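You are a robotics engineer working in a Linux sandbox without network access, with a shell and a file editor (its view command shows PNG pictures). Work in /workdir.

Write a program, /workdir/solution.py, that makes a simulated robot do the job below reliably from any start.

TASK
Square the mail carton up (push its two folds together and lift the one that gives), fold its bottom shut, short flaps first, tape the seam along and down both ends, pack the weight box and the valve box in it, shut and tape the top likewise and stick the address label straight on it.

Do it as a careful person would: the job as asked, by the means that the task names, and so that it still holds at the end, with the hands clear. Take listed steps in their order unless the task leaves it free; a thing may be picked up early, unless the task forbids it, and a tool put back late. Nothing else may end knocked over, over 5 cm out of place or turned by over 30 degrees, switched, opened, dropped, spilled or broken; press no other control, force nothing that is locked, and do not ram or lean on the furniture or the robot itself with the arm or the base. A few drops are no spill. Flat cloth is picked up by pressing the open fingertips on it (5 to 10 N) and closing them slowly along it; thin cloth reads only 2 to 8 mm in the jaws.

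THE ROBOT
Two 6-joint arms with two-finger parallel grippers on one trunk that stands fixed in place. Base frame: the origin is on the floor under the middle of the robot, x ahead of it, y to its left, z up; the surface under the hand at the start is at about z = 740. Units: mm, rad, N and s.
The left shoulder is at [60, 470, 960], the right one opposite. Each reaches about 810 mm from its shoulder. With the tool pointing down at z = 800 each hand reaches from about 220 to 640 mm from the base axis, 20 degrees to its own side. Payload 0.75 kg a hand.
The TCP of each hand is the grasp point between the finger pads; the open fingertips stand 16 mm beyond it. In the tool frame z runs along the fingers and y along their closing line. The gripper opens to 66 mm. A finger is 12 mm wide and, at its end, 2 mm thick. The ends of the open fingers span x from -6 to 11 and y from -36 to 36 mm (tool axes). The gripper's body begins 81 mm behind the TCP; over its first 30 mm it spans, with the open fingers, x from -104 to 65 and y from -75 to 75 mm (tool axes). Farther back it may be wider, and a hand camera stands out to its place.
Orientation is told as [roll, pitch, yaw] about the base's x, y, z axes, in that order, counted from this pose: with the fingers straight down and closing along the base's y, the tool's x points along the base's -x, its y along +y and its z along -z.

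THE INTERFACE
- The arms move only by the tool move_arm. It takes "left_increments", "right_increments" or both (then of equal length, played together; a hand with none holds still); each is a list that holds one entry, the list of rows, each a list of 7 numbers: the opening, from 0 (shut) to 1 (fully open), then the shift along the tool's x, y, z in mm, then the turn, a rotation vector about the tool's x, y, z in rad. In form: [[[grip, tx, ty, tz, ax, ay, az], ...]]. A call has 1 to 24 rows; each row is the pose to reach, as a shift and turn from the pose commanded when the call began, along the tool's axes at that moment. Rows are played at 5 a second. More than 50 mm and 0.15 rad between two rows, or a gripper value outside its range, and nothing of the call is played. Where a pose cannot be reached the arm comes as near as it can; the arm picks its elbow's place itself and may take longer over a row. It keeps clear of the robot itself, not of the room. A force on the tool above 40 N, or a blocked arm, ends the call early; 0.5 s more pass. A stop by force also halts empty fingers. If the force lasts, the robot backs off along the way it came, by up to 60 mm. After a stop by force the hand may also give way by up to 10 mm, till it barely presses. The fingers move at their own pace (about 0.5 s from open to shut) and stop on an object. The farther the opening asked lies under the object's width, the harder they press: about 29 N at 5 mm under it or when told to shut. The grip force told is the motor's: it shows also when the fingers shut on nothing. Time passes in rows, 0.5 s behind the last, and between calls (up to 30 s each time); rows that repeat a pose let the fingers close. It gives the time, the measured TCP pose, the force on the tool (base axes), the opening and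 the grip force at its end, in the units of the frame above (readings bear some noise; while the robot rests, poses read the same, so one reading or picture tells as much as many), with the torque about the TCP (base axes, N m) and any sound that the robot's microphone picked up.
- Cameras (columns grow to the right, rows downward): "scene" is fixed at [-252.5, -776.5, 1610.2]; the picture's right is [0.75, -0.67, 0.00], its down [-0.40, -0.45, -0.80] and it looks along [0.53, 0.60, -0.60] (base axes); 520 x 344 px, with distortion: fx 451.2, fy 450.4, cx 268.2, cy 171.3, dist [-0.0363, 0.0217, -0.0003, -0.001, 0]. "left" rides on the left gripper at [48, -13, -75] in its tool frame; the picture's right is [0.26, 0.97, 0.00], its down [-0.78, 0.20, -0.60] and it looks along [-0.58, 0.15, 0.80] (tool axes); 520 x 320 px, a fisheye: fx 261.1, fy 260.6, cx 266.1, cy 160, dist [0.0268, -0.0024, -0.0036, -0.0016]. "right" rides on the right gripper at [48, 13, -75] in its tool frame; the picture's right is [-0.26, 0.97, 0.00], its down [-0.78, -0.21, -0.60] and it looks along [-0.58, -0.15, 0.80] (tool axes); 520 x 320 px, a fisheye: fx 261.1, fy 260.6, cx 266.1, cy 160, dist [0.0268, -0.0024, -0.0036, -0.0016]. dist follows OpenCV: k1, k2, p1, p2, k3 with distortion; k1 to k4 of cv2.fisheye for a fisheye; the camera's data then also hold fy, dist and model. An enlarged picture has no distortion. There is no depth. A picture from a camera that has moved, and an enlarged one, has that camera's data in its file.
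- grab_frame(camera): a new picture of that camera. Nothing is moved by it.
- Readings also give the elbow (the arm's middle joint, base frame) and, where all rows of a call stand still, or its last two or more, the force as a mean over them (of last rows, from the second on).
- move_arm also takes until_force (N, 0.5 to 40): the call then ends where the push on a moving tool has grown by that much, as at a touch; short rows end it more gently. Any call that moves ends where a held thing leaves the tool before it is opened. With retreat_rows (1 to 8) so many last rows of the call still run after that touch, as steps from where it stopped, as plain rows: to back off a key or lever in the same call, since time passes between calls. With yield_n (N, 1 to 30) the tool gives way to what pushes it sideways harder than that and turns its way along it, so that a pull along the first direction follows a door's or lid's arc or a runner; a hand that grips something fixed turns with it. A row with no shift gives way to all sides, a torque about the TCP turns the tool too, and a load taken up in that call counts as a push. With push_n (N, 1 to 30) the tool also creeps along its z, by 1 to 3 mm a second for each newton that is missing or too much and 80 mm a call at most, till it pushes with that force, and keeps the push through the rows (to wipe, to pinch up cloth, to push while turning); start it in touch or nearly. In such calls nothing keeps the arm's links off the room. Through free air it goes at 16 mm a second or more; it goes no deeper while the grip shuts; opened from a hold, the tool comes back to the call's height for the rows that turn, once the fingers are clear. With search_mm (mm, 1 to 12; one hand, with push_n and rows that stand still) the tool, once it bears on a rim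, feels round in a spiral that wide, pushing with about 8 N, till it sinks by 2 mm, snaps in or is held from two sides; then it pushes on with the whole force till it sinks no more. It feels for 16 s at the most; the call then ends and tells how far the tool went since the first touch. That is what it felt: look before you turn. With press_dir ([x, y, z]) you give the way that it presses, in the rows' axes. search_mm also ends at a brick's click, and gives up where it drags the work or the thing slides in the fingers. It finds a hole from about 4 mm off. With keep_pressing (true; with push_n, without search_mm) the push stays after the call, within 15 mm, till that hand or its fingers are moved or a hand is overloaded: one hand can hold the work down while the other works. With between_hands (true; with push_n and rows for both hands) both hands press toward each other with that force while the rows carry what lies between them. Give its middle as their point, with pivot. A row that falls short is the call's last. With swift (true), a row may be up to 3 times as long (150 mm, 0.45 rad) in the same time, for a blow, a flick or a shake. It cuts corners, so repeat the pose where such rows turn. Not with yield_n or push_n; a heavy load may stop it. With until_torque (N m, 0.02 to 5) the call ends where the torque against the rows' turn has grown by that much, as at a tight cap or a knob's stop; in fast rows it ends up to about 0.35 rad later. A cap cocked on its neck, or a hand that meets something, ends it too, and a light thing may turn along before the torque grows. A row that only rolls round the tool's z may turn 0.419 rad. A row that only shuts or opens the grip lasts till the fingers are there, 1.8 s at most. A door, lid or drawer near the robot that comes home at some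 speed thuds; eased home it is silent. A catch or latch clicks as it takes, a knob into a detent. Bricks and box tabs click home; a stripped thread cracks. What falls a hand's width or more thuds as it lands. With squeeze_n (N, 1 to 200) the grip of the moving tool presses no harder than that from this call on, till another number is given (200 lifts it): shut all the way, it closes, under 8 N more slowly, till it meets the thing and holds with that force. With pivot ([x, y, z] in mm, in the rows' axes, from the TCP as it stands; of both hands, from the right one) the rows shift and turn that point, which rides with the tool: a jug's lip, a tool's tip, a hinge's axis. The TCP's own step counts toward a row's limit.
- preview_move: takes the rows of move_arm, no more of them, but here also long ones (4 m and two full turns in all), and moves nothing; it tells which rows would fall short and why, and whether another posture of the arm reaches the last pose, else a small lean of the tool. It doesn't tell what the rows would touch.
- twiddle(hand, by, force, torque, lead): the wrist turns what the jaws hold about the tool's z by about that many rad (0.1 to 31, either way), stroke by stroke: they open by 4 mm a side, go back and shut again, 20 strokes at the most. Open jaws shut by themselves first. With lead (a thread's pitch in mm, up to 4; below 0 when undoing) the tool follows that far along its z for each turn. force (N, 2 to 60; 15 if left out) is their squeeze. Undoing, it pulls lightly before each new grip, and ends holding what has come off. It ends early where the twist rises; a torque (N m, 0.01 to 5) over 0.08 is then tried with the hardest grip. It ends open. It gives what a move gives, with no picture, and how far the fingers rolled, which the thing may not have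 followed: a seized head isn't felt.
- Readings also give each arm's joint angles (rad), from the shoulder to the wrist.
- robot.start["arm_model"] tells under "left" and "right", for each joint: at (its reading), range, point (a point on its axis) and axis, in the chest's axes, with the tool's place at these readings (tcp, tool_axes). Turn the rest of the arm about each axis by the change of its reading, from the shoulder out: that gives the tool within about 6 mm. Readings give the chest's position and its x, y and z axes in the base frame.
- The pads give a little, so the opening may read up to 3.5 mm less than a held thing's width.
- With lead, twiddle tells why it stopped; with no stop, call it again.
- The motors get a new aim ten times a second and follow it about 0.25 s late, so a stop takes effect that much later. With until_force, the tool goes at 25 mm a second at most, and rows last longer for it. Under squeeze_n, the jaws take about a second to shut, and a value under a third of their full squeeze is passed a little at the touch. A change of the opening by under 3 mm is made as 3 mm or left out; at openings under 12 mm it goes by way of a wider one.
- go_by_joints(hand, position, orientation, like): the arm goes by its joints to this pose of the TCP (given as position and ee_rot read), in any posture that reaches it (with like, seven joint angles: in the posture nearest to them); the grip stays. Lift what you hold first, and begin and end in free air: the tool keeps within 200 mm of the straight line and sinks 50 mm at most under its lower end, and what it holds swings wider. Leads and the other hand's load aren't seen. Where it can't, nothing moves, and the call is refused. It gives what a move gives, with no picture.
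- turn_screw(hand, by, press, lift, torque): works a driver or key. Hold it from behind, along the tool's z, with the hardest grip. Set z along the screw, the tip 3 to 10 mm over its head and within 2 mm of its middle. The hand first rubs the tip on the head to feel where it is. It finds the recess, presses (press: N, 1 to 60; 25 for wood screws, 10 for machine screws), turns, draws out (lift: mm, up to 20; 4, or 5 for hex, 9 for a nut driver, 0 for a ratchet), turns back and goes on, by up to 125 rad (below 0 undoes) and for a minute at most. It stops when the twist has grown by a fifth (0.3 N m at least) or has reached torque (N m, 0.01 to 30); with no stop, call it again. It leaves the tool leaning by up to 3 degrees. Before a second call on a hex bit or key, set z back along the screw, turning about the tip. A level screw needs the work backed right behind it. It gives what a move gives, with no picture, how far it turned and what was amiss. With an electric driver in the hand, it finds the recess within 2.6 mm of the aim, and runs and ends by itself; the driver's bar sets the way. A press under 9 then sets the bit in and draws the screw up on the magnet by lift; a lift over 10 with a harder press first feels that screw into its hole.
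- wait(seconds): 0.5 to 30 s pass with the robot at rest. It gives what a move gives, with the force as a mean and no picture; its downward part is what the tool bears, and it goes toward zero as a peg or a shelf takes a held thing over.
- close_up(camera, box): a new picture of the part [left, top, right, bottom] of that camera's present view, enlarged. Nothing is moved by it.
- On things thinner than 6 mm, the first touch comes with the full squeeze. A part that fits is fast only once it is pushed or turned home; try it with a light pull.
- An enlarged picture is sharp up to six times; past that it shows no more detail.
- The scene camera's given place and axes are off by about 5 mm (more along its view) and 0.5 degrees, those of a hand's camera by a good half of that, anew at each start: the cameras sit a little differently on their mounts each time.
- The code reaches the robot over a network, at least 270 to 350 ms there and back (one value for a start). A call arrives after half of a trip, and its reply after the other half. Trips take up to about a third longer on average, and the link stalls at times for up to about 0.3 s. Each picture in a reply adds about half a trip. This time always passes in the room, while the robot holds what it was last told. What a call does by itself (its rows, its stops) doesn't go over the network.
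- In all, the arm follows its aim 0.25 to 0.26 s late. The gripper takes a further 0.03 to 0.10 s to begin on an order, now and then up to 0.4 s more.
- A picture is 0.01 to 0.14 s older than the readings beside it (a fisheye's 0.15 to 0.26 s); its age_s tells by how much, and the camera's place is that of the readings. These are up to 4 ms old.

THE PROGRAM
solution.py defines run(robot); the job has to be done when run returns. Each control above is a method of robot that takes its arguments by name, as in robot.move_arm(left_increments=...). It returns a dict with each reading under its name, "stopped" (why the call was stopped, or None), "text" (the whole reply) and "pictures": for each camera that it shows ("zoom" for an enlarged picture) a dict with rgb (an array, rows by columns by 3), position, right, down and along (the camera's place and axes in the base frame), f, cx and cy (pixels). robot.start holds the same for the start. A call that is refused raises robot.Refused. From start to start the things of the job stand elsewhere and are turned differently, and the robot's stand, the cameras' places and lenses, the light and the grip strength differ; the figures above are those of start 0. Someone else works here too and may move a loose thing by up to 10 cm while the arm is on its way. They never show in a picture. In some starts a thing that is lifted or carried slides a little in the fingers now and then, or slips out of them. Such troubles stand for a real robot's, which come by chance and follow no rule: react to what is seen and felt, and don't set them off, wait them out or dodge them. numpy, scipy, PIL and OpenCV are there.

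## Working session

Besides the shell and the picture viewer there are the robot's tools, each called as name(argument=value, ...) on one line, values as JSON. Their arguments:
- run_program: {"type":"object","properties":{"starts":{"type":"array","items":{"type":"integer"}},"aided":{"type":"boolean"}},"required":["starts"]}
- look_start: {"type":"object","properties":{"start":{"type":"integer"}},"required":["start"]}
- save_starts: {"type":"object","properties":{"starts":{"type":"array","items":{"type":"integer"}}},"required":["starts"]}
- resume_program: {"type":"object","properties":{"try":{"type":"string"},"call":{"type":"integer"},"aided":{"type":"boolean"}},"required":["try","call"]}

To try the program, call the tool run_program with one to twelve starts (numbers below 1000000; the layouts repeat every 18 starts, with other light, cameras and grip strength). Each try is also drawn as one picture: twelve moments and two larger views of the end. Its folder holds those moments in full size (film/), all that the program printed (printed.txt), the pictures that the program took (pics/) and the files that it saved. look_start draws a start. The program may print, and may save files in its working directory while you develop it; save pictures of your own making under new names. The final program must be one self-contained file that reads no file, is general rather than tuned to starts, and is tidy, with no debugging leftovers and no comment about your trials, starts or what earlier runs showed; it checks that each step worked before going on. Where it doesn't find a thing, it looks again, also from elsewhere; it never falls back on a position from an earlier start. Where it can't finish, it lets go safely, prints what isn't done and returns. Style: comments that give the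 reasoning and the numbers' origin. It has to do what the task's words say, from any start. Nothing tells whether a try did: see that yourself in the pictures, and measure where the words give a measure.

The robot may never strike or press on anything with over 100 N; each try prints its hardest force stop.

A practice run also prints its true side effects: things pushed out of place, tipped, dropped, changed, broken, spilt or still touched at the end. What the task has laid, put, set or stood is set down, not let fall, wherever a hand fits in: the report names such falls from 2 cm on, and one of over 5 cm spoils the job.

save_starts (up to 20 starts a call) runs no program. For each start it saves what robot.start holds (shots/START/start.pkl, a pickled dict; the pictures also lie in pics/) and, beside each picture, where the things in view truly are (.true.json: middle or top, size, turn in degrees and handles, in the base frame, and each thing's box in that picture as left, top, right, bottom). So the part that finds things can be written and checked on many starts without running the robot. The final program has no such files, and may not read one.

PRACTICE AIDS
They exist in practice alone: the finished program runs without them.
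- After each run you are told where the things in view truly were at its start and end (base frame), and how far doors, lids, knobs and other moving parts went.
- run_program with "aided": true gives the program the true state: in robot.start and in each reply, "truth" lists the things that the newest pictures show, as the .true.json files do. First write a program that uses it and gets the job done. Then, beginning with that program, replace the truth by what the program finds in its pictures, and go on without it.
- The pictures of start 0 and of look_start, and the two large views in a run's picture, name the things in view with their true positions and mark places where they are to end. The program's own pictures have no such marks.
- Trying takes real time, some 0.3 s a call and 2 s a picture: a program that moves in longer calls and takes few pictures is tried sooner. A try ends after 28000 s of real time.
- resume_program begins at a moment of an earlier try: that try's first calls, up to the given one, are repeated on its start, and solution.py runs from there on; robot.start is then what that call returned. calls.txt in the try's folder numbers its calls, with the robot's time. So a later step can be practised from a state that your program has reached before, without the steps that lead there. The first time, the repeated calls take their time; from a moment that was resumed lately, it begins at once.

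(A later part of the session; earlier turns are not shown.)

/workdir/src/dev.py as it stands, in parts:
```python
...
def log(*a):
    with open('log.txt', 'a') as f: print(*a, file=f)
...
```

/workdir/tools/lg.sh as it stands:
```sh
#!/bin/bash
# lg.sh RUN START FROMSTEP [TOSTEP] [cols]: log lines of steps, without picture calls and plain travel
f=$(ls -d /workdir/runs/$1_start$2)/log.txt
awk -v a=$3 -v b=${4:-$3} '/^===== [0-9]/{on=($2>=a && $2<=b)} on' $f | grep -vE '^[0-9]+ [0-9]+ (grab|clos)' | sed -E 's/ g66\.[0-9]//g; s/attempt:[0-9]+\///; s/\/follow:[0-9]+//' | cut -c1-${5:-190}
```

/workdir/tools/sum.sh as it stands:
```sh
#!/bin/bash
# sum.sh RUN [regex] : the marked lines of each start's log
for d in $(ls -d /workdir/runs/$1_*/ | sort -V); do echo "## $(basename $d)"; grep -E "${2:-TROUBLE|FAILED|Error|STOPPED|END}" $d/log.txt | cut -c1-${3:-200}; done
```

View /workdir/runs/074_start3/film.png

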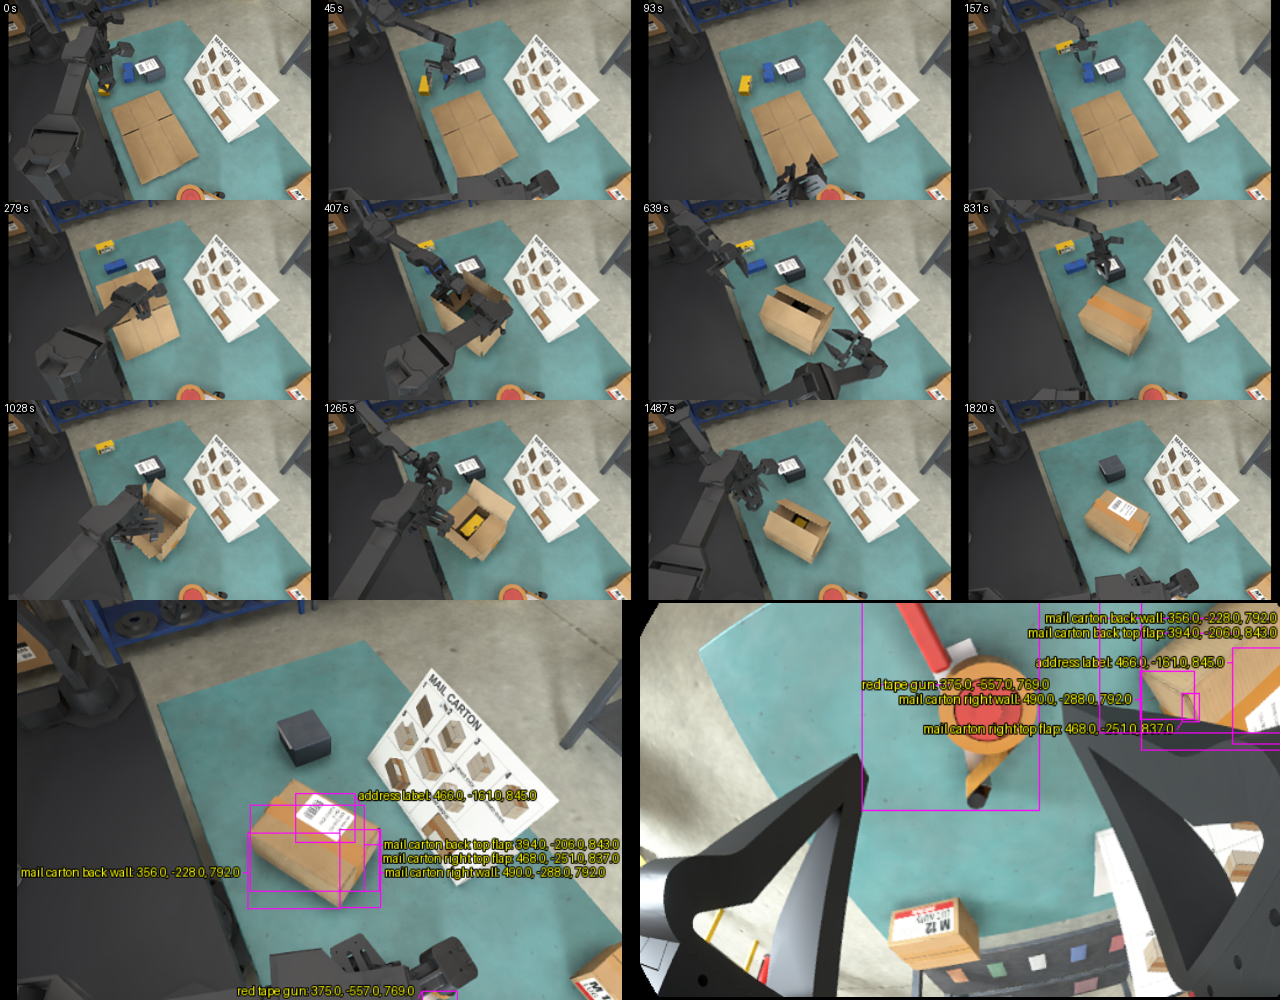

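```bash
cd /workdir; tools/sum.sh 074 'TROUBLE|FAILED|Error|STOPPED|FAR|===== |@ taped' 330 | grep -v -E '^===== [0-5] '
```

```text
## 074_start0
===== 6 shut and tape the bottom cpu 16
@ taped True
===== 7 turn it upright cpu 37
===== 8 spread the top flaps cpu 40
===== 9 pack the weight box cpu 43
===== 10 pack the valve box cpu 47
===== 11 fold the short top flaps cpu 50
===== 12 shut and tape the top cpu 52
421 1049 seal:408/fold:294 l[566 -42 903] e[14 10 18] F[6 9 16] g63.6 FAR q[-43 52 57 -47 21 53] now[-42 51 57 -48 21 52] left joints allow a turn about the tool's z of: [2.094, -4.014] | K[427 -196 792] y28 t90 bb90 bt-50 fb90 ft-44 lb90 lt89 lw92 rt93
@ TROUBLE an arm fell short ['seal:408', 'fold:294', 'settle:-1111', 'arrive:-1115', 'check:-1404']
423 1054 recover:508/back_out:498 l[498 -1 942] e[-12 -9 -16] F[9 -7 -2] g66.0 FAR q[-40 32 79 -52 23 61] now[-42 34 79 -51 24 61] left joints allow a turn about the tool's z of: [1.92, -4.014] | K[399 -225 792] y34 t90 bb90 bt-30 fb90 ft-38 lb90 lt89 lw92 rb90 rt93
463 1156 fold:296/follow:27 l[435 -111 896] e[-30 -16 -15] F[5 0 9] g65.5 FAR q[-53 44 68 -21 13 21] now[-56 45 68 -23 13 23] left joints allow a turn about the tool's z of: [2.618, -3.491] right joints allow a turn about the tool's z of: [5.061, -0.873] r[324 -171 915] e[-1 2 1] F[-9 -4 2] g66.0 | K[406 -219 792] y35 t90 bb90 b
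464 1158 fold:296/follow:27 l[422 -122 860] e[-25 -15 -2] F[-4 12 13] g65.6 FAR q[-56 50 63 -7 19 6] now[-58 50 63 -7 19 6] left joints allow a turn about the tool's z of: [2.967, -3.142] right joints allow a turn about the tool's z of: [5.236, -0.873] r[349 -169 867] e[-1 3 5] F[-8 -8 12] g65.7 | K[406 -219 792] y35 t90 bb90 bt
@ TROUBLE the long flaps did not fold ['seal:408', 'fold:297', 'arrived:31', 'check:-1404']
465 1164 attempt:525/recover:503 l[483 -89 904] e[-39 -29 -17] F[-9 8 2] g66.0 FAR q[-46 45 64 -37 17 40] now[-50 47 63 -37 19 41] left joints allow a turn about the tool's z of: [2.269, -3.665] right joints allow a turn about the tool's z of: [5.061, -0.873] r[268 -195 928] e[4 3 4] F[7 4 -1] g66.0 | K[405 -219 792] y35 t90 bb9
466 1167 attempt:525/recover:503 l[537 -54 861] e[-25 -18 -20] F[-10 7 3] g66.0 FAR q[-42 52 60 -49 19 54] now[-44 53 60 -50 20 57] left joints allow a turn about the tool's z of: [2.094, -4.014] right joints allow a turn about the tool's z of: [5.236, -0.698] r[223 -220 884] e[0 1 0] F[2 0 3] g66.0
468 1172 recover:508/back_out:498 l[495 -37 945] e[-23 -19 -18] F[10 -10 -3] g66.0 FAR q[-42 36 71 -42 25 48] now[-45 38 71 -41 25 48] left joints allow a turn about the tool's z of: [2.094, -3.84] | K[405 -219 792] y35 t90 bb90 bt42 fb90 ft48 lb90 lt90 lw92 rt93
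@ taped False
@ TROUBLE the tape did not take all along ['seal:416', 'check:-1404']
@ taped True
===== 13 stick the label on cpu 82
===== 14 put the tape gun back cpu 85
===== 15 take the hands away cpu 85
===== END
## 074_start3
===== 6 shut and tape the bottom cpu 20
209 558 take_gun:331/follow:27 r[321 -578 911] e[0 0 0] F[-1 1 -1] g0.0 STOPPED stopped in row 20 (right hand): the held thing left the tool; the commanded pose is now th | K[399 -231 875] y38 t89 bb90 bt-2 fb53 ft16 lb91 lt-0 lw91 rb94
@ TROUBLE an arm was stopped on its way ['seal:412', 'take_gun:331', 'follow:27', 'move:-1140', 'play:-1169', 'check:-1404']
210 562 attempt:525/recover:503 r[326 -581 810] e[0 0 0] F[3 0 4] g0.0 STOPPED stopped in row 19 (right hand): the force on the tool passed its limit at 55 N (the readin | K[399 -231 876] y39 t89 bb90 bt-1 fb53 ft13 lb90 lt-0 lw91 rb94
212 567 recover:508/back_out:498 l[374 -68 1101] e[12 19 66] F[7 -10 2] g65.8 FAR q[-61 26 70 0 36 -8] now[-59 20 71 1 33 -11] left joints allow a turn about the tool's z of: [3.142, -2.793] stops so far: 1, the hardest at 55 N | K[405 -227 876] y39 t90 bb54 fb53 ft8 lb90 lt-0 lw91 rb93 rt0
@ taped True
===== 7 turn it upright cpu 59
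===== 8 spread the top flaps cpu 61
===== 9 pack the weight box cpu 64
@ TROUBLE the weight box has moved ['pack:133', 'take_box:50', 'glance:-2', 'check:-1404']
===== 10 pack the valve box cpu 70
===== 11 fold the short top flaps cpu 73
===== 12 shut and tape the top cpu 76
537 1324 seal:408/fold:294 l[574 -51 903] e[14 9 16] F[18 -1 14] g64.0 FAR q[-40 56 49 -50 27 53] now[-39 55 49 -51 26 53] left joints allow a turn about the tool's z of: [2.094, -4.014] stops so far: 1, the hardest at 55 N | K[428 -200 792] y26 t90 bb90 bt-50 fb90 ft-49 lb90 lt89 lw88 rt93
@ TROUBLE an arm fell short ['seal:408', 'fold:294', 'settle:-1111', 'arrive:-1115', 'check:-1404']
539 1328 recover:508/back_out:498 l[511 -6 944] e[-12 -9 -18] F[7 -6 -4] g66.1 FAR q[-37 35 74 -56 28 62] now[-38 36 74 -56 28 63] left joints allow a turn about the tool's z of: [1.92, -4.014] stops so far: 1, the hardest at 55 N | K[400 -226 792] y32 t90 bb90 bt-30 fb90 ft-39 lb90 lt89 lw88 rb90 rt93
580 1433 fold:296/follow:27 l[445 -110 894] e[-24 -11 -16] F[5 0 8] g65.5 FAR q[-50 46 64 -37 18 36] now[-52 46 66 -40 17 38] left joints allow a turn about the tool's z of: [2.443, -3.665] right joints allow a turn about the tool's z of: [5.061, -0.873] stops so far: 1, the hardest at 55 N r[326 -168 912] e[-1 0 0] F[-11 -2 6] 
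581 1436 fold:296/follow:27 l[431 -122 860] e[-20 -12 -2] F[-6 8 14] g66.1 FAR q[-52 51 60 -23 22 21] now[-54 51 60 -24 22 21] left joints allow a turn about the tool's z of: [2.618, -3.316] right joints allow a turn about the tool's z of: [5.236, -0.873] stops so far: 1, the hardest at 55 N r[350 -168 863] e[0 1 1] F[-8 -2 10] 
@ TROUBLE the long flaps did not fold ['seal:408', 'fold:297', 'arrived:31', 'check:-1404']
582 1442 attempt:525/recover:503 l[490 -93 906] e[-35 -22 -17] F[-10 9 2] g66.1 FAR q[-43 48 58 -45 23 46] now[-47 49 59 -46 24 47] left joints allow a turn about the tool's z of: [2.269, -3.84] right joints allow a turn about the tool's z of: [5.061, -0.873] stops so far: 1, the hardest at 55 N r[271 -186 928] e[5 1 3] F[8 4 -2
583 1445 attempt:525/recover:503 l[548 -62 866] e[-20 -13 -20] F[-10 8 3] g66.1 FAR q[-39 55 51 -52 26 54] now[-41 56 52 -53 26 56] left joints allow a turn about the tool's z of: [2.094, -4.014] right joints allow a turn about the tool's z of: [5.236, -0.698] stops so far: 1, the hardest at 55 N r[222 -209 889] e[0 0 0] F[2 1 3
585 1449 recover:508/back_out:498 l[515 -36 949] e[-16 -12 -19] F[11 -8 -3] g66.1 FAR q[-39 40 63 -48 31 51] now[-40 41 64 -47 31 51] left joints allow a turn about the tool's z of: [2.094, -3.84] stops so far: 1, the hardest at 55 N | K[410 -225 792] y33 t90 bb90 bt45 fb90 ft49 lb90 lt89 lw88 rb90 rt93
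@ taped True
===== 13 stick the label on cpu 99
===== 14 put the tape gun back cpu 102
===== 15 take the hands away cpu 103
===== END
## 074_start8
83 221 square_up:260/follow:27 r[558 -454 779] e[6 -25 4] F[17 -15 -4] g65.9 FAR q[-1 47 74 16 68 -35] now[-3 46 74 15 67 -36] right joints allow a turn about the tool's z of: [3.665, -2.443] | C[448, -212, 743] y24 t0 bb0 bt0 fb0 ft0 lb0 lt0 lw4 rb-0 rt-0
===== 6 shut and tape the bottom cpu 59
216 599 seal:413/tape:398 l[369 -165 995] e[1 1 26] F[-5 15 -2] g65.9 FAR q[-68 48 45 18 42 -21] now[-68 46 45 19 41 -22] left joints allow a turn about the tool's z of: [3.316, -2.618]
@ taped True
===== 7 turn it upright cpu 79
@ TROUBLE the carton is not between the hands ['turn_over:287', 'handle:180', 'check:-1404']
===== 8 spread the top flaps cpu 87
===== 9 pack the weight box cpu 90
===== 10 pack the valve box cpu 93
===== 11 fold the short top flaps cpu 96
===== 12 shut and tape the top cpu 97
448 1154 seal:408/fold:294 l[568 -45 903] e[14 9 16] F[18 0 13] g64.0 FAR q[-43 53 55 -43 23 54] now[-42 52 55 -44 22 54] left joints allow a turn about the tool's z of: [2.094, -4.014] | K[421 -199 792] y28 t90 bb90 bt-45 fb90 ft-48 lb90 lt90 lw92 rb90 rt93
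@ TROUBLE an arm fell short ['seal:408', 'fold:294', 'settle:-1111', 'arrive:-1115', 'check:-1404']
492 1268 fold:296/follow:27 l[443 -109 900] e[-22 -12 -10] F[5 -3 7] g65.5 FAR q[-54 45 66 -16 15 21] now[-56 45 67 -19 15 24] left joints allow a turn about the tool's z of: [2.618, -3.491] right joints allow a turn about the tool's z of: [5.061, -0.873] r[331 -176 915] e[2 0 3] F[-6 -3 0] g65.9 | K[420 -204 792] y36 t90 bb90 b
@ TROUBLE the long flaps did not fold ['seal:408', 'fold:297', 'arrived:31', 'check:-1404']
494 1277 attempt:525/recover:503 l[489 -86 914] e[-29 -21 -9] F[-9 10 1] g65.9 FAR q[-47 46 63 -32 19 40] now[-50 46 63 -33 20 41] left joints allow a turn about the tool's z of: [2.269, -3.665] right joints allow a turn about the tool's z of: [5.061, -0.873] r[276 -196 930] e[6 1 4] F[8 4 -1] g65.9 | K[420 -204 792] y36 t90 bb9
497 1284 recover:508/back_out:498 l[513 -27 965] e[-13 -13 -13] F[10 -10 -2] g65.9 FAR q[-42 36 69 -37 27 48] now[-43 37 68 -38 28 49] left joints allow a turn about the tool's z of: [2.094, -3.84] | K[386 -216 792] y51 t90 bb90 bt4 fb90 ft48 lb90 lt90 lw92 rb90 rt93
523 1354 handle:186/follow:27 l[350 -33 851] e[-1 9 -30] F[3 -8 -7] g58.1 FAR q[-63 34 109 -5 -37 -158] now[-62 36 110 -5 -36 -159] left joints allow a turn about the tool's z of: [5.76, -0.175] right joints allow a turn about the tool's z of: [2.094, -3.84] r[506 -339 876] e[-4 5 -5] F[0 1 -5] g59.3 | K[444 -174 792] y35 t90 bb
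@ taped True
===== 13 stick the label on cpu 133
===== 14 put the tape gun back cpu 137
===== 15 take the hands away cpu 138
===== END
```

```bash
cd /workdir && tools/lg.sh 074 3 11 12 400 | sed -E 's/ FAR q.*\|/ |/; s/ (left|right) joints allow[^]]*\]//g; s/ (bb|fb|lb|rb)9[0-9]//g; s/ t90//; s/stops so far: 1, the hardest at 55 N//' | grep -vE 'outlook|travel' | cut -c1-175 | awk '/take_gun/{exit} {print}' | tail -n +9
```

```text
476 1180 handle:173 l[345 -56 822] e[-2 -1 0] F[-2 6 5] g59.1 r[453 -345 821] e[-1 0 0] F[-9 0 3] g59.8
477 1181 bring:196/handle:174 l[347 -56 821] e[-1 -1 0] F[-4 6 5] g59.1
478 1182 bring:196/handle:174 l[347 -54 819] e[0 1 -3] F[4 -7 -7] g59.1
479 1183 bring:196/handle:174 l[349 -54 820] e[2 1 -1] F[-1 2 -6] g59.1
480 1184 bring:196/handle:174 l[347 -55 821] e[-1 0 0] F[4 -7 -7] g59.1
@ look carton [402 -200 22 2 1 -37 -40] err [-3.2 0.2 -0. ] n546 w0.00 s0.2 | K[405 -200 792] y21 bt-39 ft-39 lt-0 lw88 rt0
484 1188 handle:177 l[346 -54 821] e[0 1 -1] F[4 -6 -6] g59.1 r[456 -344 821] e[-2 -1 0] F[-10 2 3] g59.8
485 1190 handle:177 l[352 -68 826] e[2 1 4] F[-6 17 -3] g59.1 r[453 -333 821] e[-1 -2 0] F[10 -13 -1] g59.8 | K[406 -201 793] y20 bt-39 ft-39 lt-0 lw88 rt0
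486 1191 handle:181 l[352 -68 826] e[2 1 4] F[-6 17 -2] g59.1 r[453 -333 821] e[-1 -2 0] F[11 -13 -2] g59.8
487 1192 handle:181 l[343 -72 825] e[2 1 4] F[1 2 -6] g59.1 r[457 -331 821] e[-2 -4 0] F[-7 -11 6] g59.8 | K[404 -203 792] y23 bt-39 ft-39 lt-0 lw88 rt0
488 1193 handle:181 l[343 -72 825] e[2 1 4] F[1 3 -7] g59.1 r[457 -331 821] e[-2 -4 0] F[-6 -10 6] g59.8 | K[404 -202 792] y23 bt-39 ft-39 lt-0 lw88 rt0
489 1196 handle:186 l[329 -45 881] e[1 1 0] F[3 -6 -6] g59.1 r[471 -357 880] e[-1 -2 -1] F[-2 0 -4] g59.8
490 1202 fold_short:301/bring:197 l[269 -24 941] e[0 -1 2] F[-4 9 -1] | K[403 -203 792] y23 bt-39 ft-39 lt-0 lw88 rt0
491 1204 fold_short:301/bring:197 l[258 -17 1005] e[1 -1 3] F[-4 10 -4]
492 1210 fold_short:301/bring:197 r[325 -410 1058] e[-2 -3 1] F[8 2 4] g65.8 | K[404 -203 792] y23 bt-39 ft-39 lt-0 lw88 rt0
493 1213 fold_short:301/bring:197 r[239 -274 1066] e[0 -4 2] F[4 5 2] g65.8 | K[404 -202 792] y23 bt-39 ft-39 lt-0 lw88 rt0
@ look carton [400 -202 23 2 1 -39 -39] err [-3.8 0.4 -1.5] n593 w0.00 s0.4 | K[404 -202 792] y23 bt-39 ft-39 lt-0 lw88 rt0
497 1217 fold_short:302/fold:292 l[326 -28 937] e[0 0 1] F[5 -10 -1] g40.2
498 1222 fold_short:302/fold:292 r[472 -377 939] e[0 -2 1] F[2 0 3] g38.8 | K[403 -202 792] y23 bt-39 ft-39 lt-0 lw88 rt0
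499 1223 fold:293 l[339 -58 908] e[0 0 2] F[-4 8 0] g40.2 r[459 -345 908] e[0 0 0] F[2 1 3] g38.8 | K[404 -202 792] y23 bt-39 ft-39 lt-0 lw88 rt0
500 1224 fold_short:302/fold:294 l[338 -60 908] e[-1 -2 2] F[-4 7 1] g40.2
501 1226 fold_short:302/fold:294 l[340 -59 907] e[0 -1 1] F[-6 6 0] g40.2
502 1231 fold:296 l[366 -123 820] e[-1 1 -3] F[-7 12 3] g40.2 r[431 -280 824] e[-1 -1 0] F[1 3 6] g38.8 | K[404 -202 792] y23 bt-39 ft-39 lt139 lw88 rt136
503 1233 fold:296 l[364 -118 816] e[1 -3 4] F[0 0 4] g40.2 r[434 -287 812] e[-1 1 0] F[2 4 6] g38.8 | K[403 -202 792] y23 bt-39 ft-39 lt147 lw88 rt153
504 1246 wait: fold_short:303
505 1248 fold_short:304 l[368 -133 864] e[-2 -1 -2] F[9 -16 -1] g40.2 r[428 -273 868] e[-1 -1 2] F[-1 0 -4] g38.8 | K[403 -202 792] y23 bt-39 ft-39 lt90 lw88 rt93
506 1251 fold_short:304 l[356 -100 970] e[0 0 -1] F[6 -11 -1] g40.2 r[441 -306 971] e[-1 -3 -1] F[-1 0 -4] g38.8 | K[403 -202 792] y23 bt-39 ft-39 lt89 lw88 rt93
===== 12 shut and tape the top cpu 76
507 1253 seal:406/bring:190 l[259 -21 993] e[0 -1 0] F[4 -12 1]
508 1257 seal:406/bring:190 r[241 -272 1054] e[1 -1 1] F[6 6 3] g65.8
@ look carton [398 -202 22 3 92 -41 -38] err [-5.1 -0.1 -1.6] n593 w0.00 s0.4 | K[403 -202 792] y23 bt-39 ft-39 lt89 lw88 rt93
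512 1265 bring:196/handle:172 l[323 -61 985] e[1 3 -3] F[4 -4 -3] g59.1
513 1269 bring:196/handle:172 l[338 -46 872] e[3 2 1] F[-4 5 4] g59.1
514 1274 bring:196/handle:172 r[403 -460 968] e[-2 -2 0] F[-9 2 -2] g60.2 | K[403 -202 792] y23 bt-39 ft-39 lt89 lw88 rt93
515 1277 bring:196/handle:172 r[459 -357 870] e[-2 -1 -1] F[-10 2 3] g60.2 | K[403 -202 792] y23 bt-39 ft-39 lt89 lw88 rt93
516 1279 handle:173 l[343 -58 822] e[4 1 1] F[-3 6 5] g59.1 r[456 -346 822] e[-1 -1 0] F[-10 0 3] g60.2
517 1280 bring:196/handle:174 l[341 -60 822] e[1 -1 1] F[-3 6 3] g59.1
@ look carton [400 -201 24 2 93 -38 -40] err [-3.5 0.7 0. ] n499 w0.00 s0.2 | K[403 -202 792] y23 bt-39 ft-39 lt89 lw88 rt93
521 1283 handle:177 l[338 -61 822] e[1 -1 1] F[2 -1 1] g59.1 r[461 -344 821] e[-2 -1 0] F[-10 1 3] g60.2
522 1285 handle:177 l[344 -72 824] e[1 1 2] F[-10 22 -3] g59.1 r[456 -332 821] e[0 -2 0] F[14 -15 -2] g60.2 | K[405 -203 792] y22 bt-39 ft-39 lt89 lw88 rt93
523 1286 handle:181 l[344 -72 824] e[1 1 2] F[-9 23 -2] g59.1 r[456 -332 821] e[0 -3 0] F[14 -15 -2] g60.2
524 1287 handle:181 l[355 -77 824] e[1 -1 3] F[-10 17 4] g59.1 r[484 -329 821] e[-2 -5 0] F[-8 -11 5] g60.2 | K[423 -204 792] y26 bt-39 ft-39 lt89 lw88 rt93
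525 1288 handle:181 l[355 -77 824] e[1 -1 3] F[-10 18 5] g59.1 r[485 -329 821] e[-1 -5 0] F[-8 -10 4] g60.2 | K[424 -204 792] y26 bt-39 ft-39 lt89 lw88 rt93
526 1291 handle:186 l[340 -49 880] e[0 0 -1] F[4 -6 -8] g59.1 r[499 -352 881] e[-1 -2 0] F[-4 0 -4] g60.2
527 1297 seal:406/bring:197 l[274 -25 917] e[-2 -1 1] F[-4 8 0]
528 1301 seal:406/bring:197 l[271 -20 998] e[-1 -2 1] F[-4 11 -3] | K[424 -204 792] y26 bt-39 ft-39 lt89 lw88 rt93
529 1307 seal:406/bring:197 r[337 -430 1055] e[-1 -2 1] F[-1 0 -4] | K[424 -204 792] y26 bt-39 ft-39 lt89 lw88 rt93
530 1310 seal:406/bring:197 r[257 -268 1061] e[0 -2 2] F[-1 -1 -5] | K[424 -204 792] y26 bt-39 ft-39 lt89 lw88 rt93
@ look carton [419 -204 26 3 93 -40 -38] err [-4.6 -0.6 -1.4] n621 w0.00 s0.4 | K[424 -204 792] y26 bt-39 ft-39 lt89 lw88 rt93
534 1316 seal:408/fold:292 l[560 -61 934] e[0 -1 1] F[2 -1 2] | K[424 -203 792] y26 bt-39 ft-39 lt89 lw88 rt93
535 1320 seal:408/fold:292 r[212 -213 935] e[0 -2 0] F[1 1 3] | K[424 -204 792] y26 bt-39 ft-39 lt89 lw88 rt93
536 1322 fold:293 l[574 -53 905] e[0 0 0] F[6 1 9] g65.1 r[208 -212 895] e[-4 -1 5] F[-10 -9 18] g63.7 | K[427 -200 792] y26 bt-49 ft-47 lt89 lw88 rt93
537 1324 seal:408/fold:294 l[574 -51 903] e[14 9 16] F[18 -1 14] g64.0 | K[428 -200 792] y26 bt-50 ft-49 lt89 lw88 rt93
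@ TROUBLE an arm fell short ['seal:408', 'fold:294', 'settle:-1111', 'arrive:-1115', 'check:-1404']
538 1325 recover:508/back_out:498 r[213 -229 943] e[-2 -2 0] F[-1 1 -5] | K[403 -221 792] y30 bt-30 ft-68 lt89 lw88 rt93
539 1328 recover:508/back_out:498 l[511 -6 944] e[-12 -9 -18] F[7 -6 -4] | K[400 -226 792] y32 bt-30 ft-39 lt89 lw88 rt93
540 1332 recover:516/rest:35 l[335 423 1044] e[4 -5 -3] F[8 -2 3]
541 1338 recover:516/rest:35 r[329 -507 1038] e[-2 15 -5] F[-7 2 -4] | K[400 -227 792] y32 bt-30 ft-39 lt89 rt93
542 1340 recover:516/rest:35 r[324 -556 1050] e[-1 -1 0] F[-7 2 -5] | K[400 -227 792] y32 bt-30 rt93
543 1344 seal:406/bring:190 l[221 -65 983] e[0 0 0] F[-4 13 -3] | K[400 -226 792] y32 bt-30 ft-39 lt89 lw88 rt93
544 1345 seal:406/bring:190 l[235 -66 993] e[1 -1 -2] F[0 -1 -4]
545 1349 seal:406/bring:190 r[309 -341 1057] e[0 -2 1] F[0 0 -4] | K[400 -226 792] y32 bt-30 ft-39 lt89 lw88 rt93
@ look carton [396 -227 32 2 93 -38 -30] err [-4.3 -0.4 -1.2] n504 w0.00 s0.4 | K[400 -226 792] y32 bt-30 ft-39 lt89 lw88 rt93
549 1364 bring:196/handle:172 l[210 -64 995] e[1 0 -3] F[4 -10 -2] g59.1
550 1368 bring:196/handle:172 l[312 -82 870] e[-2 0 -1] F[-4 6 3] g59.1
551 1374 bring:196/handle:172 r[451 -423 932] e[-1 -1 -1] F[-10 2 0] g59.1 | K[400 -226 792] y32 bt-30 ft-39 lt89 lw88 rt93
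552 1376 bring:196/handle:172 r[477 -373 872] e[-1 -1 1] F[-12 1 2] g59.1 | K[400 -226 792] y32 bt-30 ft-39 lt89 lw88 rt93
553 1377 handle:173 l[318 -93 820] e[-1 -1 -2] F[-3 6 6] g59.1 r[472 -362 822] e[-1 -1 1] F[4 -1 2] g59.1
554 1378 bring:196/handle:174 l[318 -93 818] e[-1 0 -3] F[3 -8 -6] g59.1
555 1380 bring:196/handle:174 l[320 -92 820] e[1 0 -1] F[2 -7 -8] g59.1
@ look carton [397 -226 33 2 93 -37 -31] err [-3.5 0.2 0. ] n503 w0.00 s0.2 | K[400 -226 792] y32 bt-30 ft-39 lt89 lw88 rt93
559 1382 handle:177 l[320 -91 820] e[0 1 -2] F[3 -8 -7] g59.1 r[473 -361 819] e[-1 -1 -2] F[-9 0 3] g59.1
560 1384 handle:177 l[337 -99 825] e[9 5 3] F[-8 20 -4] g59.5 r[465 -353 822] e[-1 -5 1] F[11 -14 2] g59.1 | K[404 -226 793] y29 bt-30 ft-39 lt89 lw88 rt93
561 1385 handle:181 l[337 -99 825] e[10 5 3] F[-7 17 -5] g59.5 r[465 -353 822] e[-1 -5 1] F[13 -14 1] g59.1
562 1387 handle:181 l[371 -67 823] e[6 2 2] F[1 0 -6] g59.1 r[494 -323 820] e[-2 -6 -1] F[-10 -13 7] g59.8 | K[435 -196 792] y27 bt-30 ft-39 lt89 lw88 rt93
563 1388 handle:181 l[371 -66 823] e[6 2 2] F[1 0 -6] g59.1 r[495 -322 820] e[-1 -5 -1] F[1 -13 5] g59.8
564 1391 handle:186 l[353 -38 880] e[3 4 -1] F[5 -6 -6] g59.1 r[509 -345 880] e[-1 -1 -1] F[-2 1 -4] g59.1 | K[434 -195 792] y27 bt-30 ft-39 lt89 lw88 rt93
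565 1397 seal:406/bring:197 l[272 -21 994] e[2 3 0] F[-4 7 -2] | K[434 -195 792] y27 bt-30 ft-39 lt89 lw88 rt93
566 1402 seal:406/bring:197 l[250 -54 1000] e[4 4 3] F[-5 13 -4]
567 1408 seal:406/bring:197 r[348 -443 1054] e[0 -1 0] F[-7 0 -5] | K[435 -195 792] y27 bt-30 ft-39 lt89 lw88 rt93
568 1410 seal:406/bring:197 r[324 -328 1058] e[1 -3 0] F[-5 -3 -4] | K[434 -195 792] y27 bt-30 ft-39 lt89 lw88 rt93
@ look carton [430 -196 27 3 92 -41 -29] err [-4.8 -1. -1.2] n530 w0.00 s0.3 | K[434 -195 792] y27 bt-30 ft-39 lt89 lw88 rt93
572 1416 seal:408/fold:292 l[573 -43 931] e[4 6 0] F[3 -2 3] | K[435 -195 792] y27 bt-30 ft-39 lt89 lw88 rt93
573 1420 seal:408/fold:292 r[221 -208 935] e[-1 0 2] F[1 0 3] | K[435 -195 792] y27 bt-30 ft-39 lt89 lw88 rt93
574 1421 fold:293 l[580 -37 900] e[0 0 0] F[6 2 8] g65.5 r[221 -208 890] e[-1 0 2] F[2 1 4] | K[435 -195 792] y28 bt-30 ft-48 lt89 lw88 rt93
575 1423 seal:408/fold:294 l[574 -45 887] e[5 4 1] F[-4 10 8] g65.1 | K[424 -209 792] y29 bt-19 ft-59 lt89 lw88 rt93
576 1424 seal:408/fold:294 l[571 -47 889] e[3 2 3] F[11 0 2] g65.1 r[223 -208 888] e[1 0 0] F[-10 -4 2] g65.5 | K[423 -209 792] y30 bt-17 ft-57 lt89 lw88 rt93
577 1425 seal:408/fold:294 l[570 -48 890] e[2 1 4] F[15 0 4] g65.1 | K[423 -210 792] y29 bt-17 ft-56 lt89 lw88 rt93
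578 1426 seal:408/fold:294 l[568 -48 885] e[0 1 -1] F[8 4 10] g65.1 | K[421 -213 792] y30 bt-14 ft-60 lt89 lw88 rt93
579 1427 seal:408/fold:294 l[567 -49 883] e[-1 0 -4] F[-5 13 9] g65.1 | K[419 -214 792] y30 bt-12 ft-61 lt89 lw88 rt93
580 1433 fold:296 l[445 -110 894] e[-24 -11 -16] F[5 0 8] g65.5 | K[410 -226 792] y33 bt20 ft40 lt89 lw88 rt93
581 1436 fold:296 l[431 -122 860] e[-20 -12 -2] F[-6 8 14] | K[410 -226 792] y33 bt88 ft90 lt90 lw88 rt93
@ TROUBLE the long flaps did not fold ['seal:408', 'fold:297', 'arrived:31', 'check:-1404']
582 1442 recover:503 l[490 -93 906] e[-35 -22 -17] F[-10 9 2] | K[410 -226 792] y33 bt45 ft49 lt89 lw88 rt93
583 1445 recover:503 l[548 -62 866] e[-20 -13 -20] F[-10 8 3] | K[410 -225 792] y33 bt45 ft49 lt89 lw88 rt93
584 1447 recover:508/back_out:498 r[227 -224 935] e[-2 -2 -1] F[-1 0 -6]
585 1449 recover:508/back_out:498 l[515 -36 949] e[-16 -12 -19] F[11 -8 -3] | K[410 -225 792] y33 bt45 ft49 lt89 lw88 rt93
586 1453 recover:516/rest:35 l[332 414 1039] e[0 0 0] F[6 -2 2] | K[410 -226 792] y33 bt45 ft49 lt89 lw88 rt93
587 1454 recover:516/rest:35 l[328 431 1048] e[-3 3 1] F[7 -2 3]
588 1460 recover:516/rest:35 r[330 -524 1044] e[-2 -1 2] F[-1 0 -4] | K[409 -226 792] y33 bt45 ft49 lt89 rt93
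589 1462 recover:516/rest:35 r[324 -555 1052] e[-2 0 2] F[-1 1 -6] | K[409 -226 792] y33 bt45 ft49 rt93
590 1465 seal:406/bring:190 l[387 33 995] e[-2 2 -1] F[-8 8 -3] | K[410 -225 792] y33 bt45 ft49 lt89 lw88 rt93
591 1470 seal:406/bring:190 r[267 -173 1056] e[2 -1 -1] F[-4 -7 -5] | K[410 -225 792] y33 bt45 ft49 lt89 lw88 rt93
@ look carton [404 -226 32 2 93 49 60] err [-5.6 -0.2 -1. ] n623 w0.00 s0.4 | K[410 -225 792] y33 bt45 ft49 lt89 lw88 rt93
595 1482 bring:196/handle:172 l[342 130 1005] e[3 20 0] F[0 0 4] g59.1
596 1487 bring:196/handle:172 l[317 -66 916] e[-3 4 -2] F[-4 6 4] g59.1 | K[410 -226 792] y33 bt45 ft49 lt89 lw88 rt93
597 1489 bring:196/handle:172 l[319 -76 870] e[-3 4 -1] F[-4 7 4] g59.1
598 1494 bring:196/handle:172 r[487 -371 870] e[0 -1 -2] F[-7 1 4] g59.1
599 1495 handle:173 l[326 -87 819] e[-1 4 -2] F[-4 7 4] g59.1 r[479 -362 819] e[-2 -2 -2] F[-1 0 3] g59.1
600 1496 bring:196/handle:174 l[328 -90 821] e[1 1 -1] F[-2 6 5] g59.1 r[481 -361 820] e[0 -1 -1] F[9 -2 -6] g59.1
601 1497 bring:196/handle:174 l[329 -91 821] e[2 0 0] F[-2 2 -5] g59.1 r[481 -359 821] e[0 0 0] F[11 -2 -5] g59.1
602 1498 bring:196/handle:174 l[327 -92 821] e[0 -1 0] F[0 2 -4] g59.1
@ look carton [406 -225 34 2 93 48 50] err [-3.6 0.6 0.2] n425 w0.00 s0.2 | K[410 -225 792] y33 bt45 ft49 lt89 lw88 rt93
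606 1501 handle:177 l[329 -91 822] e[0 -1 0] F[-1 -1 -6] g59.1 r[483 -358 821] e[0 0 -1] F[-11 2 3] g59.1
607 1503 handle:177 l[345 -99 825] e[8 4 4] F[-7 19 -3] g59.5 r[476 -352 821] e[0 -5 0] F[16 -16 2] g59.1 | K[413 -226 793] y30 bt45 ft49 lt89 lw88 rt93
608 1504 handle:181 l[345 -99 825] e[8 4 4] F[-7 19 -2] g59.5 r[476 -352 821] e[0 -5 0] F[16 -17 1] g59.1
609 1506 handle:181 l[371 -68 823] e[6 1 2] F[2 0 -6] g59.5 r[495 -324 821] e[-1 -7 0] F[-10 -15 7] g59.8 | K[436 -196 792] y28 bt44 ft49 lt89 lw88 rt93
610 1507 handle:181 l[371 -68 823] e[6 1 2] F[2 2 -6] g59.5 r[495 -324 821] e[-1 -7 0] F[-10 -14 6] g59.8
611 1510 handle:186 l[352 -42 881] e[2 1 0] F[3 -6 -6] g59.1 r[510 -345 881] e[0 -1 0] F[-2 0 -4] g59.1 | K[436 -195 792] y29 bt44 ft49 lt89 lw88 rt93
612 1516 seal:406/bring:197 l[390 305 983] e[2 0 4] F[0 -1 -5] | K[436 -195 792] y29 bt44 ft49 lt89 rt93
613 1521 seal:406/bring:197 l[387 13 975] e[-2 1 3] F[-8 10 -4] | K[436 -195 792] y29 bt44 ft49 lt89 lw88 rt93
614 1525 seal:406/bring:197 r[272 -173 1029] e[-1 1 2] F[6 7 3]
@ look carton [432 -196 28 2 94 49 45] err [-4.5 -1. -1.2] n697 w0.00 s0.3 | K[436 -195 792] y29 bt44 ft49 lt89 lw88 rt93
618 1531 seal:408/fold:292 l[480 -90 970] e[-2 1 2] F[2 -2 3]
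619 1536 seal:408/fold:292 r[317 -178 971] e[0 0 1] F[2 1 4]
620 1538 fold:293 l[481 -91 926] e[-1 1 3] F[2 -1 3] r[318 -177 925] e[1 1 0] F[3 0 4]
621 1539 seal:408/fold:294 l[483 -90 921] e[1 2 -2] F[-9 9 1] r[314 -176 924] e[-2 1 -1] F[6 2 -4]
622 1540 seal:408/fold:294 l[482 -92 921] e[0 0 -1] F[-10 9 1] r[315 -177 926] e[-1 1 2] F[8 5 -2]
623 1541 seal:408/fold:294 r[316 -179 925] e[0 -1 1] F[2 2 4]
624 1542 seal:408/fold:294 r[317 -178 925] e[1 -1 0] F[-8 -4 1]
625 1546 fold:296 l[449 -108 861] e[-2 1 -1] F[-8 9 6] r[352 -170 862] e[0 0 -1] F[-6 -4 8] | K[436 -195 792] y29 bt90 ft90 lt90 lw88 rt93
626 1549 seal:409 r[393 -251 862] e[-1 -1 -1] F[-8 -2 8]
627 1553 seal:409 l[398 -137 861] e[-2 0 -1] F[6 -11 28] | K[436 -195 792] y29 bt90 ft90 lt91 lw88 rt93
628 1557 seal:409 r[434 -327 951] e[-1 -3 -1] F[-2 0 -4]
629 1563 seal:411 r[274 -176 1002] e[0 0 0] F[6 8 4]
@ look carton [431 -196 28 2 91 93 93] err [-4.8 -1.4 -0.9] n449 w0.00 s0.4 | K[436 -195 792] y29 bt90 ft90 lt91 lw88 rt93
```

```bash
cd /workdir && cat > tools/w.sh <<'EOF'
#!/bin/bash
# w.sh RUN START FROMCALL TOCALL [cols]: compact log window
awk -v a=$3 -v b=$4 '/^[0-9]+ /{on=($1>=a && $1<=b)} on' /workdir/runs/$1_start$2/log.txt | grep -vE '^[0-9]+ [0-9]+ (grab|clos)' | sed -E 's/ g6[56]\.[0-9]//g; s/attempt:[0-9]+\///; s/\/follow:[0-9]+//; s/ (left|right) joints allow[^]]*\]//g; s/stops so far: [0-9]+, the hardest at [0-9]+ N//; s/ t90//; s/ [bflr][bt]-?0\b//g; s/^([0-9]+) [0-9]+ ([a-z_]+:-?[0-9]+\/)?/\1 /; s/stopped in row//' | cut -c1-${5:-170}
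EOF
chmod +x tools/w.sh; tools/w.sh 074 3 203 232 230; grep -A3 -B1 -i 'left the tool' runs/074_start3/printed.txt | head; sed -n '/^20[89] /p;/^210 /p' runs/074_start3/calls.txt; echo; grep -n 'TROUBLE' runs/074_start8/log.txt | head -1; awk '/===== 7/{on=1} on&&/^[0-9]/{print $1; exit}' runs/074_start8/log.txt
```

```text
203 take_gun:322 r[321 -579 806] e[0 1 0] F[7 -2 -4] g59.1
@ look tape gun [360 -556 9] err [-4.3 -0.3 -0.6] n252 w0.00 s0.2 |
206 take_gun:327 r[322 -580 806] e[0 1 0] F[1 0 -1] g59.1
207 take_gun:327 r[321 -580 770] e[0 1 -1] F[4 0 5] g59.1
208 take_gun:329 r[320 -580 769] e[-2 1 -2] F[0 0 4] g22.0
209 take_gun:331 r[321 -578 911] e[0 0 0] F[-1 1 -1] g0.0 STOPPED  20 (right hand): the held thing left the tool; the commanded pose is now th | K[399 -231 875] y38 t89 bb90 bt-2 fb53 ft16 lb91 lw91 rb94
@ TROUBLE an arm was stopped on its way ['seal:412', 'take_gun:331', 'follow:27', 'move:-1140', 'play:-1169', 'check:-1404']
210 recover:503 r[326 -581 810] e[0 0 0] F[3 0 4] g0.0 STOPPED  19 (right hand): the force on the tool passed its limit at 55 N (the readin | K[399 -231 876] y39 t89 bb90 bt-1 fb53 ft13 lb90 lw91 rb94
211 back_out:498 r[323 -581 858] e[-2 0 -2] F[-2 1 -5] g0.0
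212 back_out:498 l[374 -68 1101] e[12 19 66] F[7 -10 2] FAR q[-61 26 70 0 36 -8] now[-59 20 71 1 33 -11]  | K[405 -227 876] y39 bb54 fb53 ft8 lb90 lw91 rb93
213 rest:35 l[322 443 1044] e[0 0 0] F[7 -1 2] | K[404 -227 876] y39 bb54 bt1 fb53 ft8 lb90 rb93
214 rest:35 l[328 428 1048] e[-2 0 1] F[-5 2 -4]
215 rest:35 r[325 -553 1048] e[0 1 -3] F[1 0 -6] | K[404 -227 876] y39 bb54 fb53 ft8 lb90 rb93
216 bring:190 l[214 -80 980] e[-2 2 3] F[-3 10 -2] | K[405 -227 876] y39 bb54 bt1 fb53 ft8 lb90 lw91 rb93
217 bring:190 r[289 -354 1064] e[0 -2 -2] F[6 2 3] | K[404 -227 876] y39 bb54 bt1 fb53 ft8 lb90 lw91 rb93
@ look carton [401 -227 38 1 90 88 53] err [-3.5 0.1 -1.3] n376 w0.03 s0.3 | K[404 -227 876] y39 bb54 bt1 fb53 ft8 lb90 lw91 rb93
221 handle:172 l[310 -70 962] e[-3 0 3] F[-4 7 3] g58.8
222 handle:172 l[317 -83 898] e[-2 0 2] F[-3 6 4] g58.8
223 handle:172 r[432 -437 969] e[0 -1 -4] F[-10 2 -1] g58.8
224 handle:172 r[480 -371 891] e[-3 -1 -5] F[-11 2 4] g58.8
225 handle:173 l[323 -94 849] e[-2 -1 3] F[-3 6 5] g58.8 r[475 -360 843] e[-2 0 -3] F[-10 1 4] g58.8
226 handle:174 l[324 -94 846] e[-1 -1 0] F[-4 7 6] g58.8 r[478 -360 844] e[1 0 -2] F[-3 1 -3] g58.8
227 handle:174 r[479 -360 847] e[2 0 1] F[12 -1 -7] g58.8
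228 handle:174 r[478 -360 848] e[0 0 2] F[11 -2 -6] g58.8
229 handle:174 r[475 -360 846] e[-2 0 0] F[3 -1 2] g58.8
@ look carton [402 -228 39 1 90 89 56] err [-3. -1.2 -0.3] n268 w0.02 s0.6 | K[404 -227 876] y39 bb54 bt1 fb53 ft8 lb90 lw91 rb93
208 551.9 s move_arm
209 557.7 s move_arm
210 562.3 s move_arm

292:@ TROUBLE the carton is not between the hands ['turn_over:287', 'handle:180', 'check:-1404']
242
```

```bash
cd /workdir && tools/w.sh 074 3 176 202 200; echo; tools/w.sh 074 8 250 272 200
```

```text
176 bring:197 l[280 -41 1031] e[0 2 4] F[-5 11 -4]
177 bring:197 r[340 -462 1057] e[-2 -1 -3] F[-5 -1 -5] | K[414 -210 876] y29 lb90 lw89 rb94
178 bring:197 r[265 -269 1078] e[0 -3 -4] F[-2 -4 -5] | K[414 -210 876] y29 lb90 lw89 rb94
@ look carton [411 -210 28 -1 94 0 1] err [-3.9 -0.3 -0.4] n748 w0.00 s0.3 | K[414 -210 876] y29 lb90 lw89 rb94
182 fold:292 l[508 -75 1059] e[-1 4 5] F[-12 11 -4] | K[414 -210 876] y29 lb90 lw89 rb94
183 fold:292 r[239 -211 1056] e[-1 -3 0] F[1 1 4]
184 fold:293 l[508 -77 1011] e[-2 2 2] F[4 -2 3] r[240 -210 1012] e[1 -2 1] F[2 0 3]
185 fold:294 l[509 -78 1007] e[-1 1 -2] F[-11 9 -2] r[239 -208 1011] e[0 0 -1] F[-4 -5 0]
186 fold:294 l[510 -79 1008] e[0 0 -1] F[-10 11 -2]
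187 fold:296 l[433 -122 952] e[3 1 1] F[-3 6 6] r[329 -186 949] e[-1 -1 -3] F[1 0 7] | K[418 -216 876] y38 bb82 bt-1 fb88 ft1 lb90 lw91 rb94
188 fold:296 l[432 -122 945] e[3 2 0] F[-7 10 5] r[329 -183 946] e[-1 1 0] F[-1 -2 10] | K[419 -216 876] y38 bb90 fb90 lb90 lw91 rb94
189 seal:409 r[373 -262 945] e[-1 1 -1] F[-8 0 7]
190 seal:409 l[391 -142 942] e[12 9 -3] F[2 7 23] | K[397 -233 873] y38 t89 bb90 bt-14 fb90 ft18 lb92 lw91 rb94
191 seal:409 r[413 -339 1032] e[-1 0 -3] F[-9 -1 -3] | K[397 -233 873] y38 t89 bb90 bt-14 fb53 ft18 lb92 lw91 rb94
192 seal:411 r[265 -269 1038] e[0 -1 -1] F[6 5 4]
@ look carton [393 -232 38 1 90 98 57] err [-4.4 0.5 -1. ] n255 w0.04 s0.3 | K[397 -233 873] y38 t89 bb90 bt-14 fb53 ft18 lb92 lw91 rb94
196 take_gun:318 r[209 -482 946] e[0 0 -3] F[7 -1 3]
@ look tape gun [359 -556 9] unseen n226 w0.00 s0.4 |
199 take_gun:320 r[294 -544 907] e[-1 0 -4] F[-6 2 0] g59.1 | K[397 -232 873] y38 t89 bb90 bt-14 fb53 ft18 lb92 lw91 rb94
200 take_gun:320 r[319 -578 877] e[-1 1 -4] F[-7 3 0] g59.1
201 take_gun:321 r[321 -580 804] e[0 0 -2] F[3 -1 4] g59.1
202 take_gun:322 r[320 -578 805] e[-1 1 -1] F[5 -2 -5] g59.1

250 handle:172 r[420 -464 995] e[1 0 4] F[-7 1 -2] g59.7
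251 handle:172 r[492 -364 900] e[3 0 4] F[-12 1 4] g59.7
252 handle:173 l[333 -92 847] e[1 -4 1] F[-3 7 5] g59.7 r[487 -353 848] e[3 1 2] F[-10 1 4] g59.7
253 handle:174 l[331 -89 844] e[0 -2 -2] F[4 -7 -7] g59.7 r[486 -353 845] e[2 1 -1] F[1 0 2] g59.7
254 handle:174 l[331 -87 846] e[0 0 0] F[3 -7 -8] g59.7 r[483 -355 845] e[-1 -1 -1] F[11 0 -7] g59.7
255 handle:174 r[483 -355 845] e[-1 -1 -1] F[7 -1 -5] g59.7
256 handle:174 r[484 -353 847] e[0 0 1] F[8 -2 -7] g59.7
@ look carton [408 -221 36 2 90 99 93] err [1.8 -3.8 -0.8] n210 w0.00 s0.6 | K[406 -217 876] y36 bb90 fb90 lb91 lw92 rb93
260 handle:177 l[331 -87 846] e[-1 0 0] F[2 -3 -7] g59.7 r[484 -353 847] e[0 1 1] F[7 -1 -6] g59.7
261 handle:177 l[353 -93 852] e[15 6 6] F[-6 19 -2] g60.5 r[479 -351 848] e[2 -9 2] F[13 -18 0] g60.1 | K[414 -219 877] y31 bb90 fb90 lb91 lw92 rb93
262 handle:181 l[354 -91 869] e[16 9 -2] F[0 7 -8] g60.5 r[476 -349 870] e[-1 -7 -1] F[13 -16 -7] g60.5 | K[413 -216 897] y31 bb90 fb90 lb90 lw92 rb93
263 handle:181 l[371 -73 884] e[-4 2 -18] F[0 1 -14] g60.5 r[503 -325 908] e[2 -1 7] F[16 -10 -2] g60.1 | K[458 -184 890] y27 t162 bb90 fb90 lb90 lw92 rb91
264 handle:181 l[328 -64 845] e[-13 -6 -1] F[-9 8 2] g60.5 r[466 -319 849] e[6 -6 3] F[11 -12 2] g60.5 | K[398 -188 818] y23 bb90 fb90 lb90 lw92 rb90
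@ TROUBLE the carton is not between the hands ['turn_over:287', 'handle:180', 'check:-1404']
265 recover:503 l[377 -77 888] e[3 6 -16] F[2 2 -12] g60.5 r[504 -331 911] e[0 -1 7] F[10 -11 -1] g60.1 | K[461 -189 908] y28 t168 bb90 fb90 lb90 lw92 rb90
266 recover:503 l[334 -97 846] e[-2 -1 0] F[3 -8 -8] g59.7 r[481 -349 849] e[1 -3 3] F[-10 1 5] g59.7 | K[412 -218 876] y33 bb90 bt-1 fb90 ft1 lb90 lw92 rb90
267 recover:503 l[330 -88 847] e[-1 0 1] F[3 -8 -7] g59.7 r[485 -354 848] e[1 0 2] F[-10 2 3] g59.7
268 back_out:498 r[491 -362 854] e[1 0 2] F[-11 3 4] g59.7
269 back_out:498 l[298 -33 938] e[-2 2 -1] F[2 -6 -7] g59.7
270 rest:35 l[327 416 1045] e[-4 -1 -4] F[0 -1 -5]
271 rest:35 r[327 -561 1047] e[-4 2 -3] F[7 -1 3] | K[411 -219 876] y33 bb90 fb90 ft1 lb90 rb90
272 turn_over:284 l[238 -92 991] e[-3 -1 5] F[-4 15 -4] | K[412 -218 876] y33 bb90 bt-1 fb90 ft1 lb90 lw92 rb90
```

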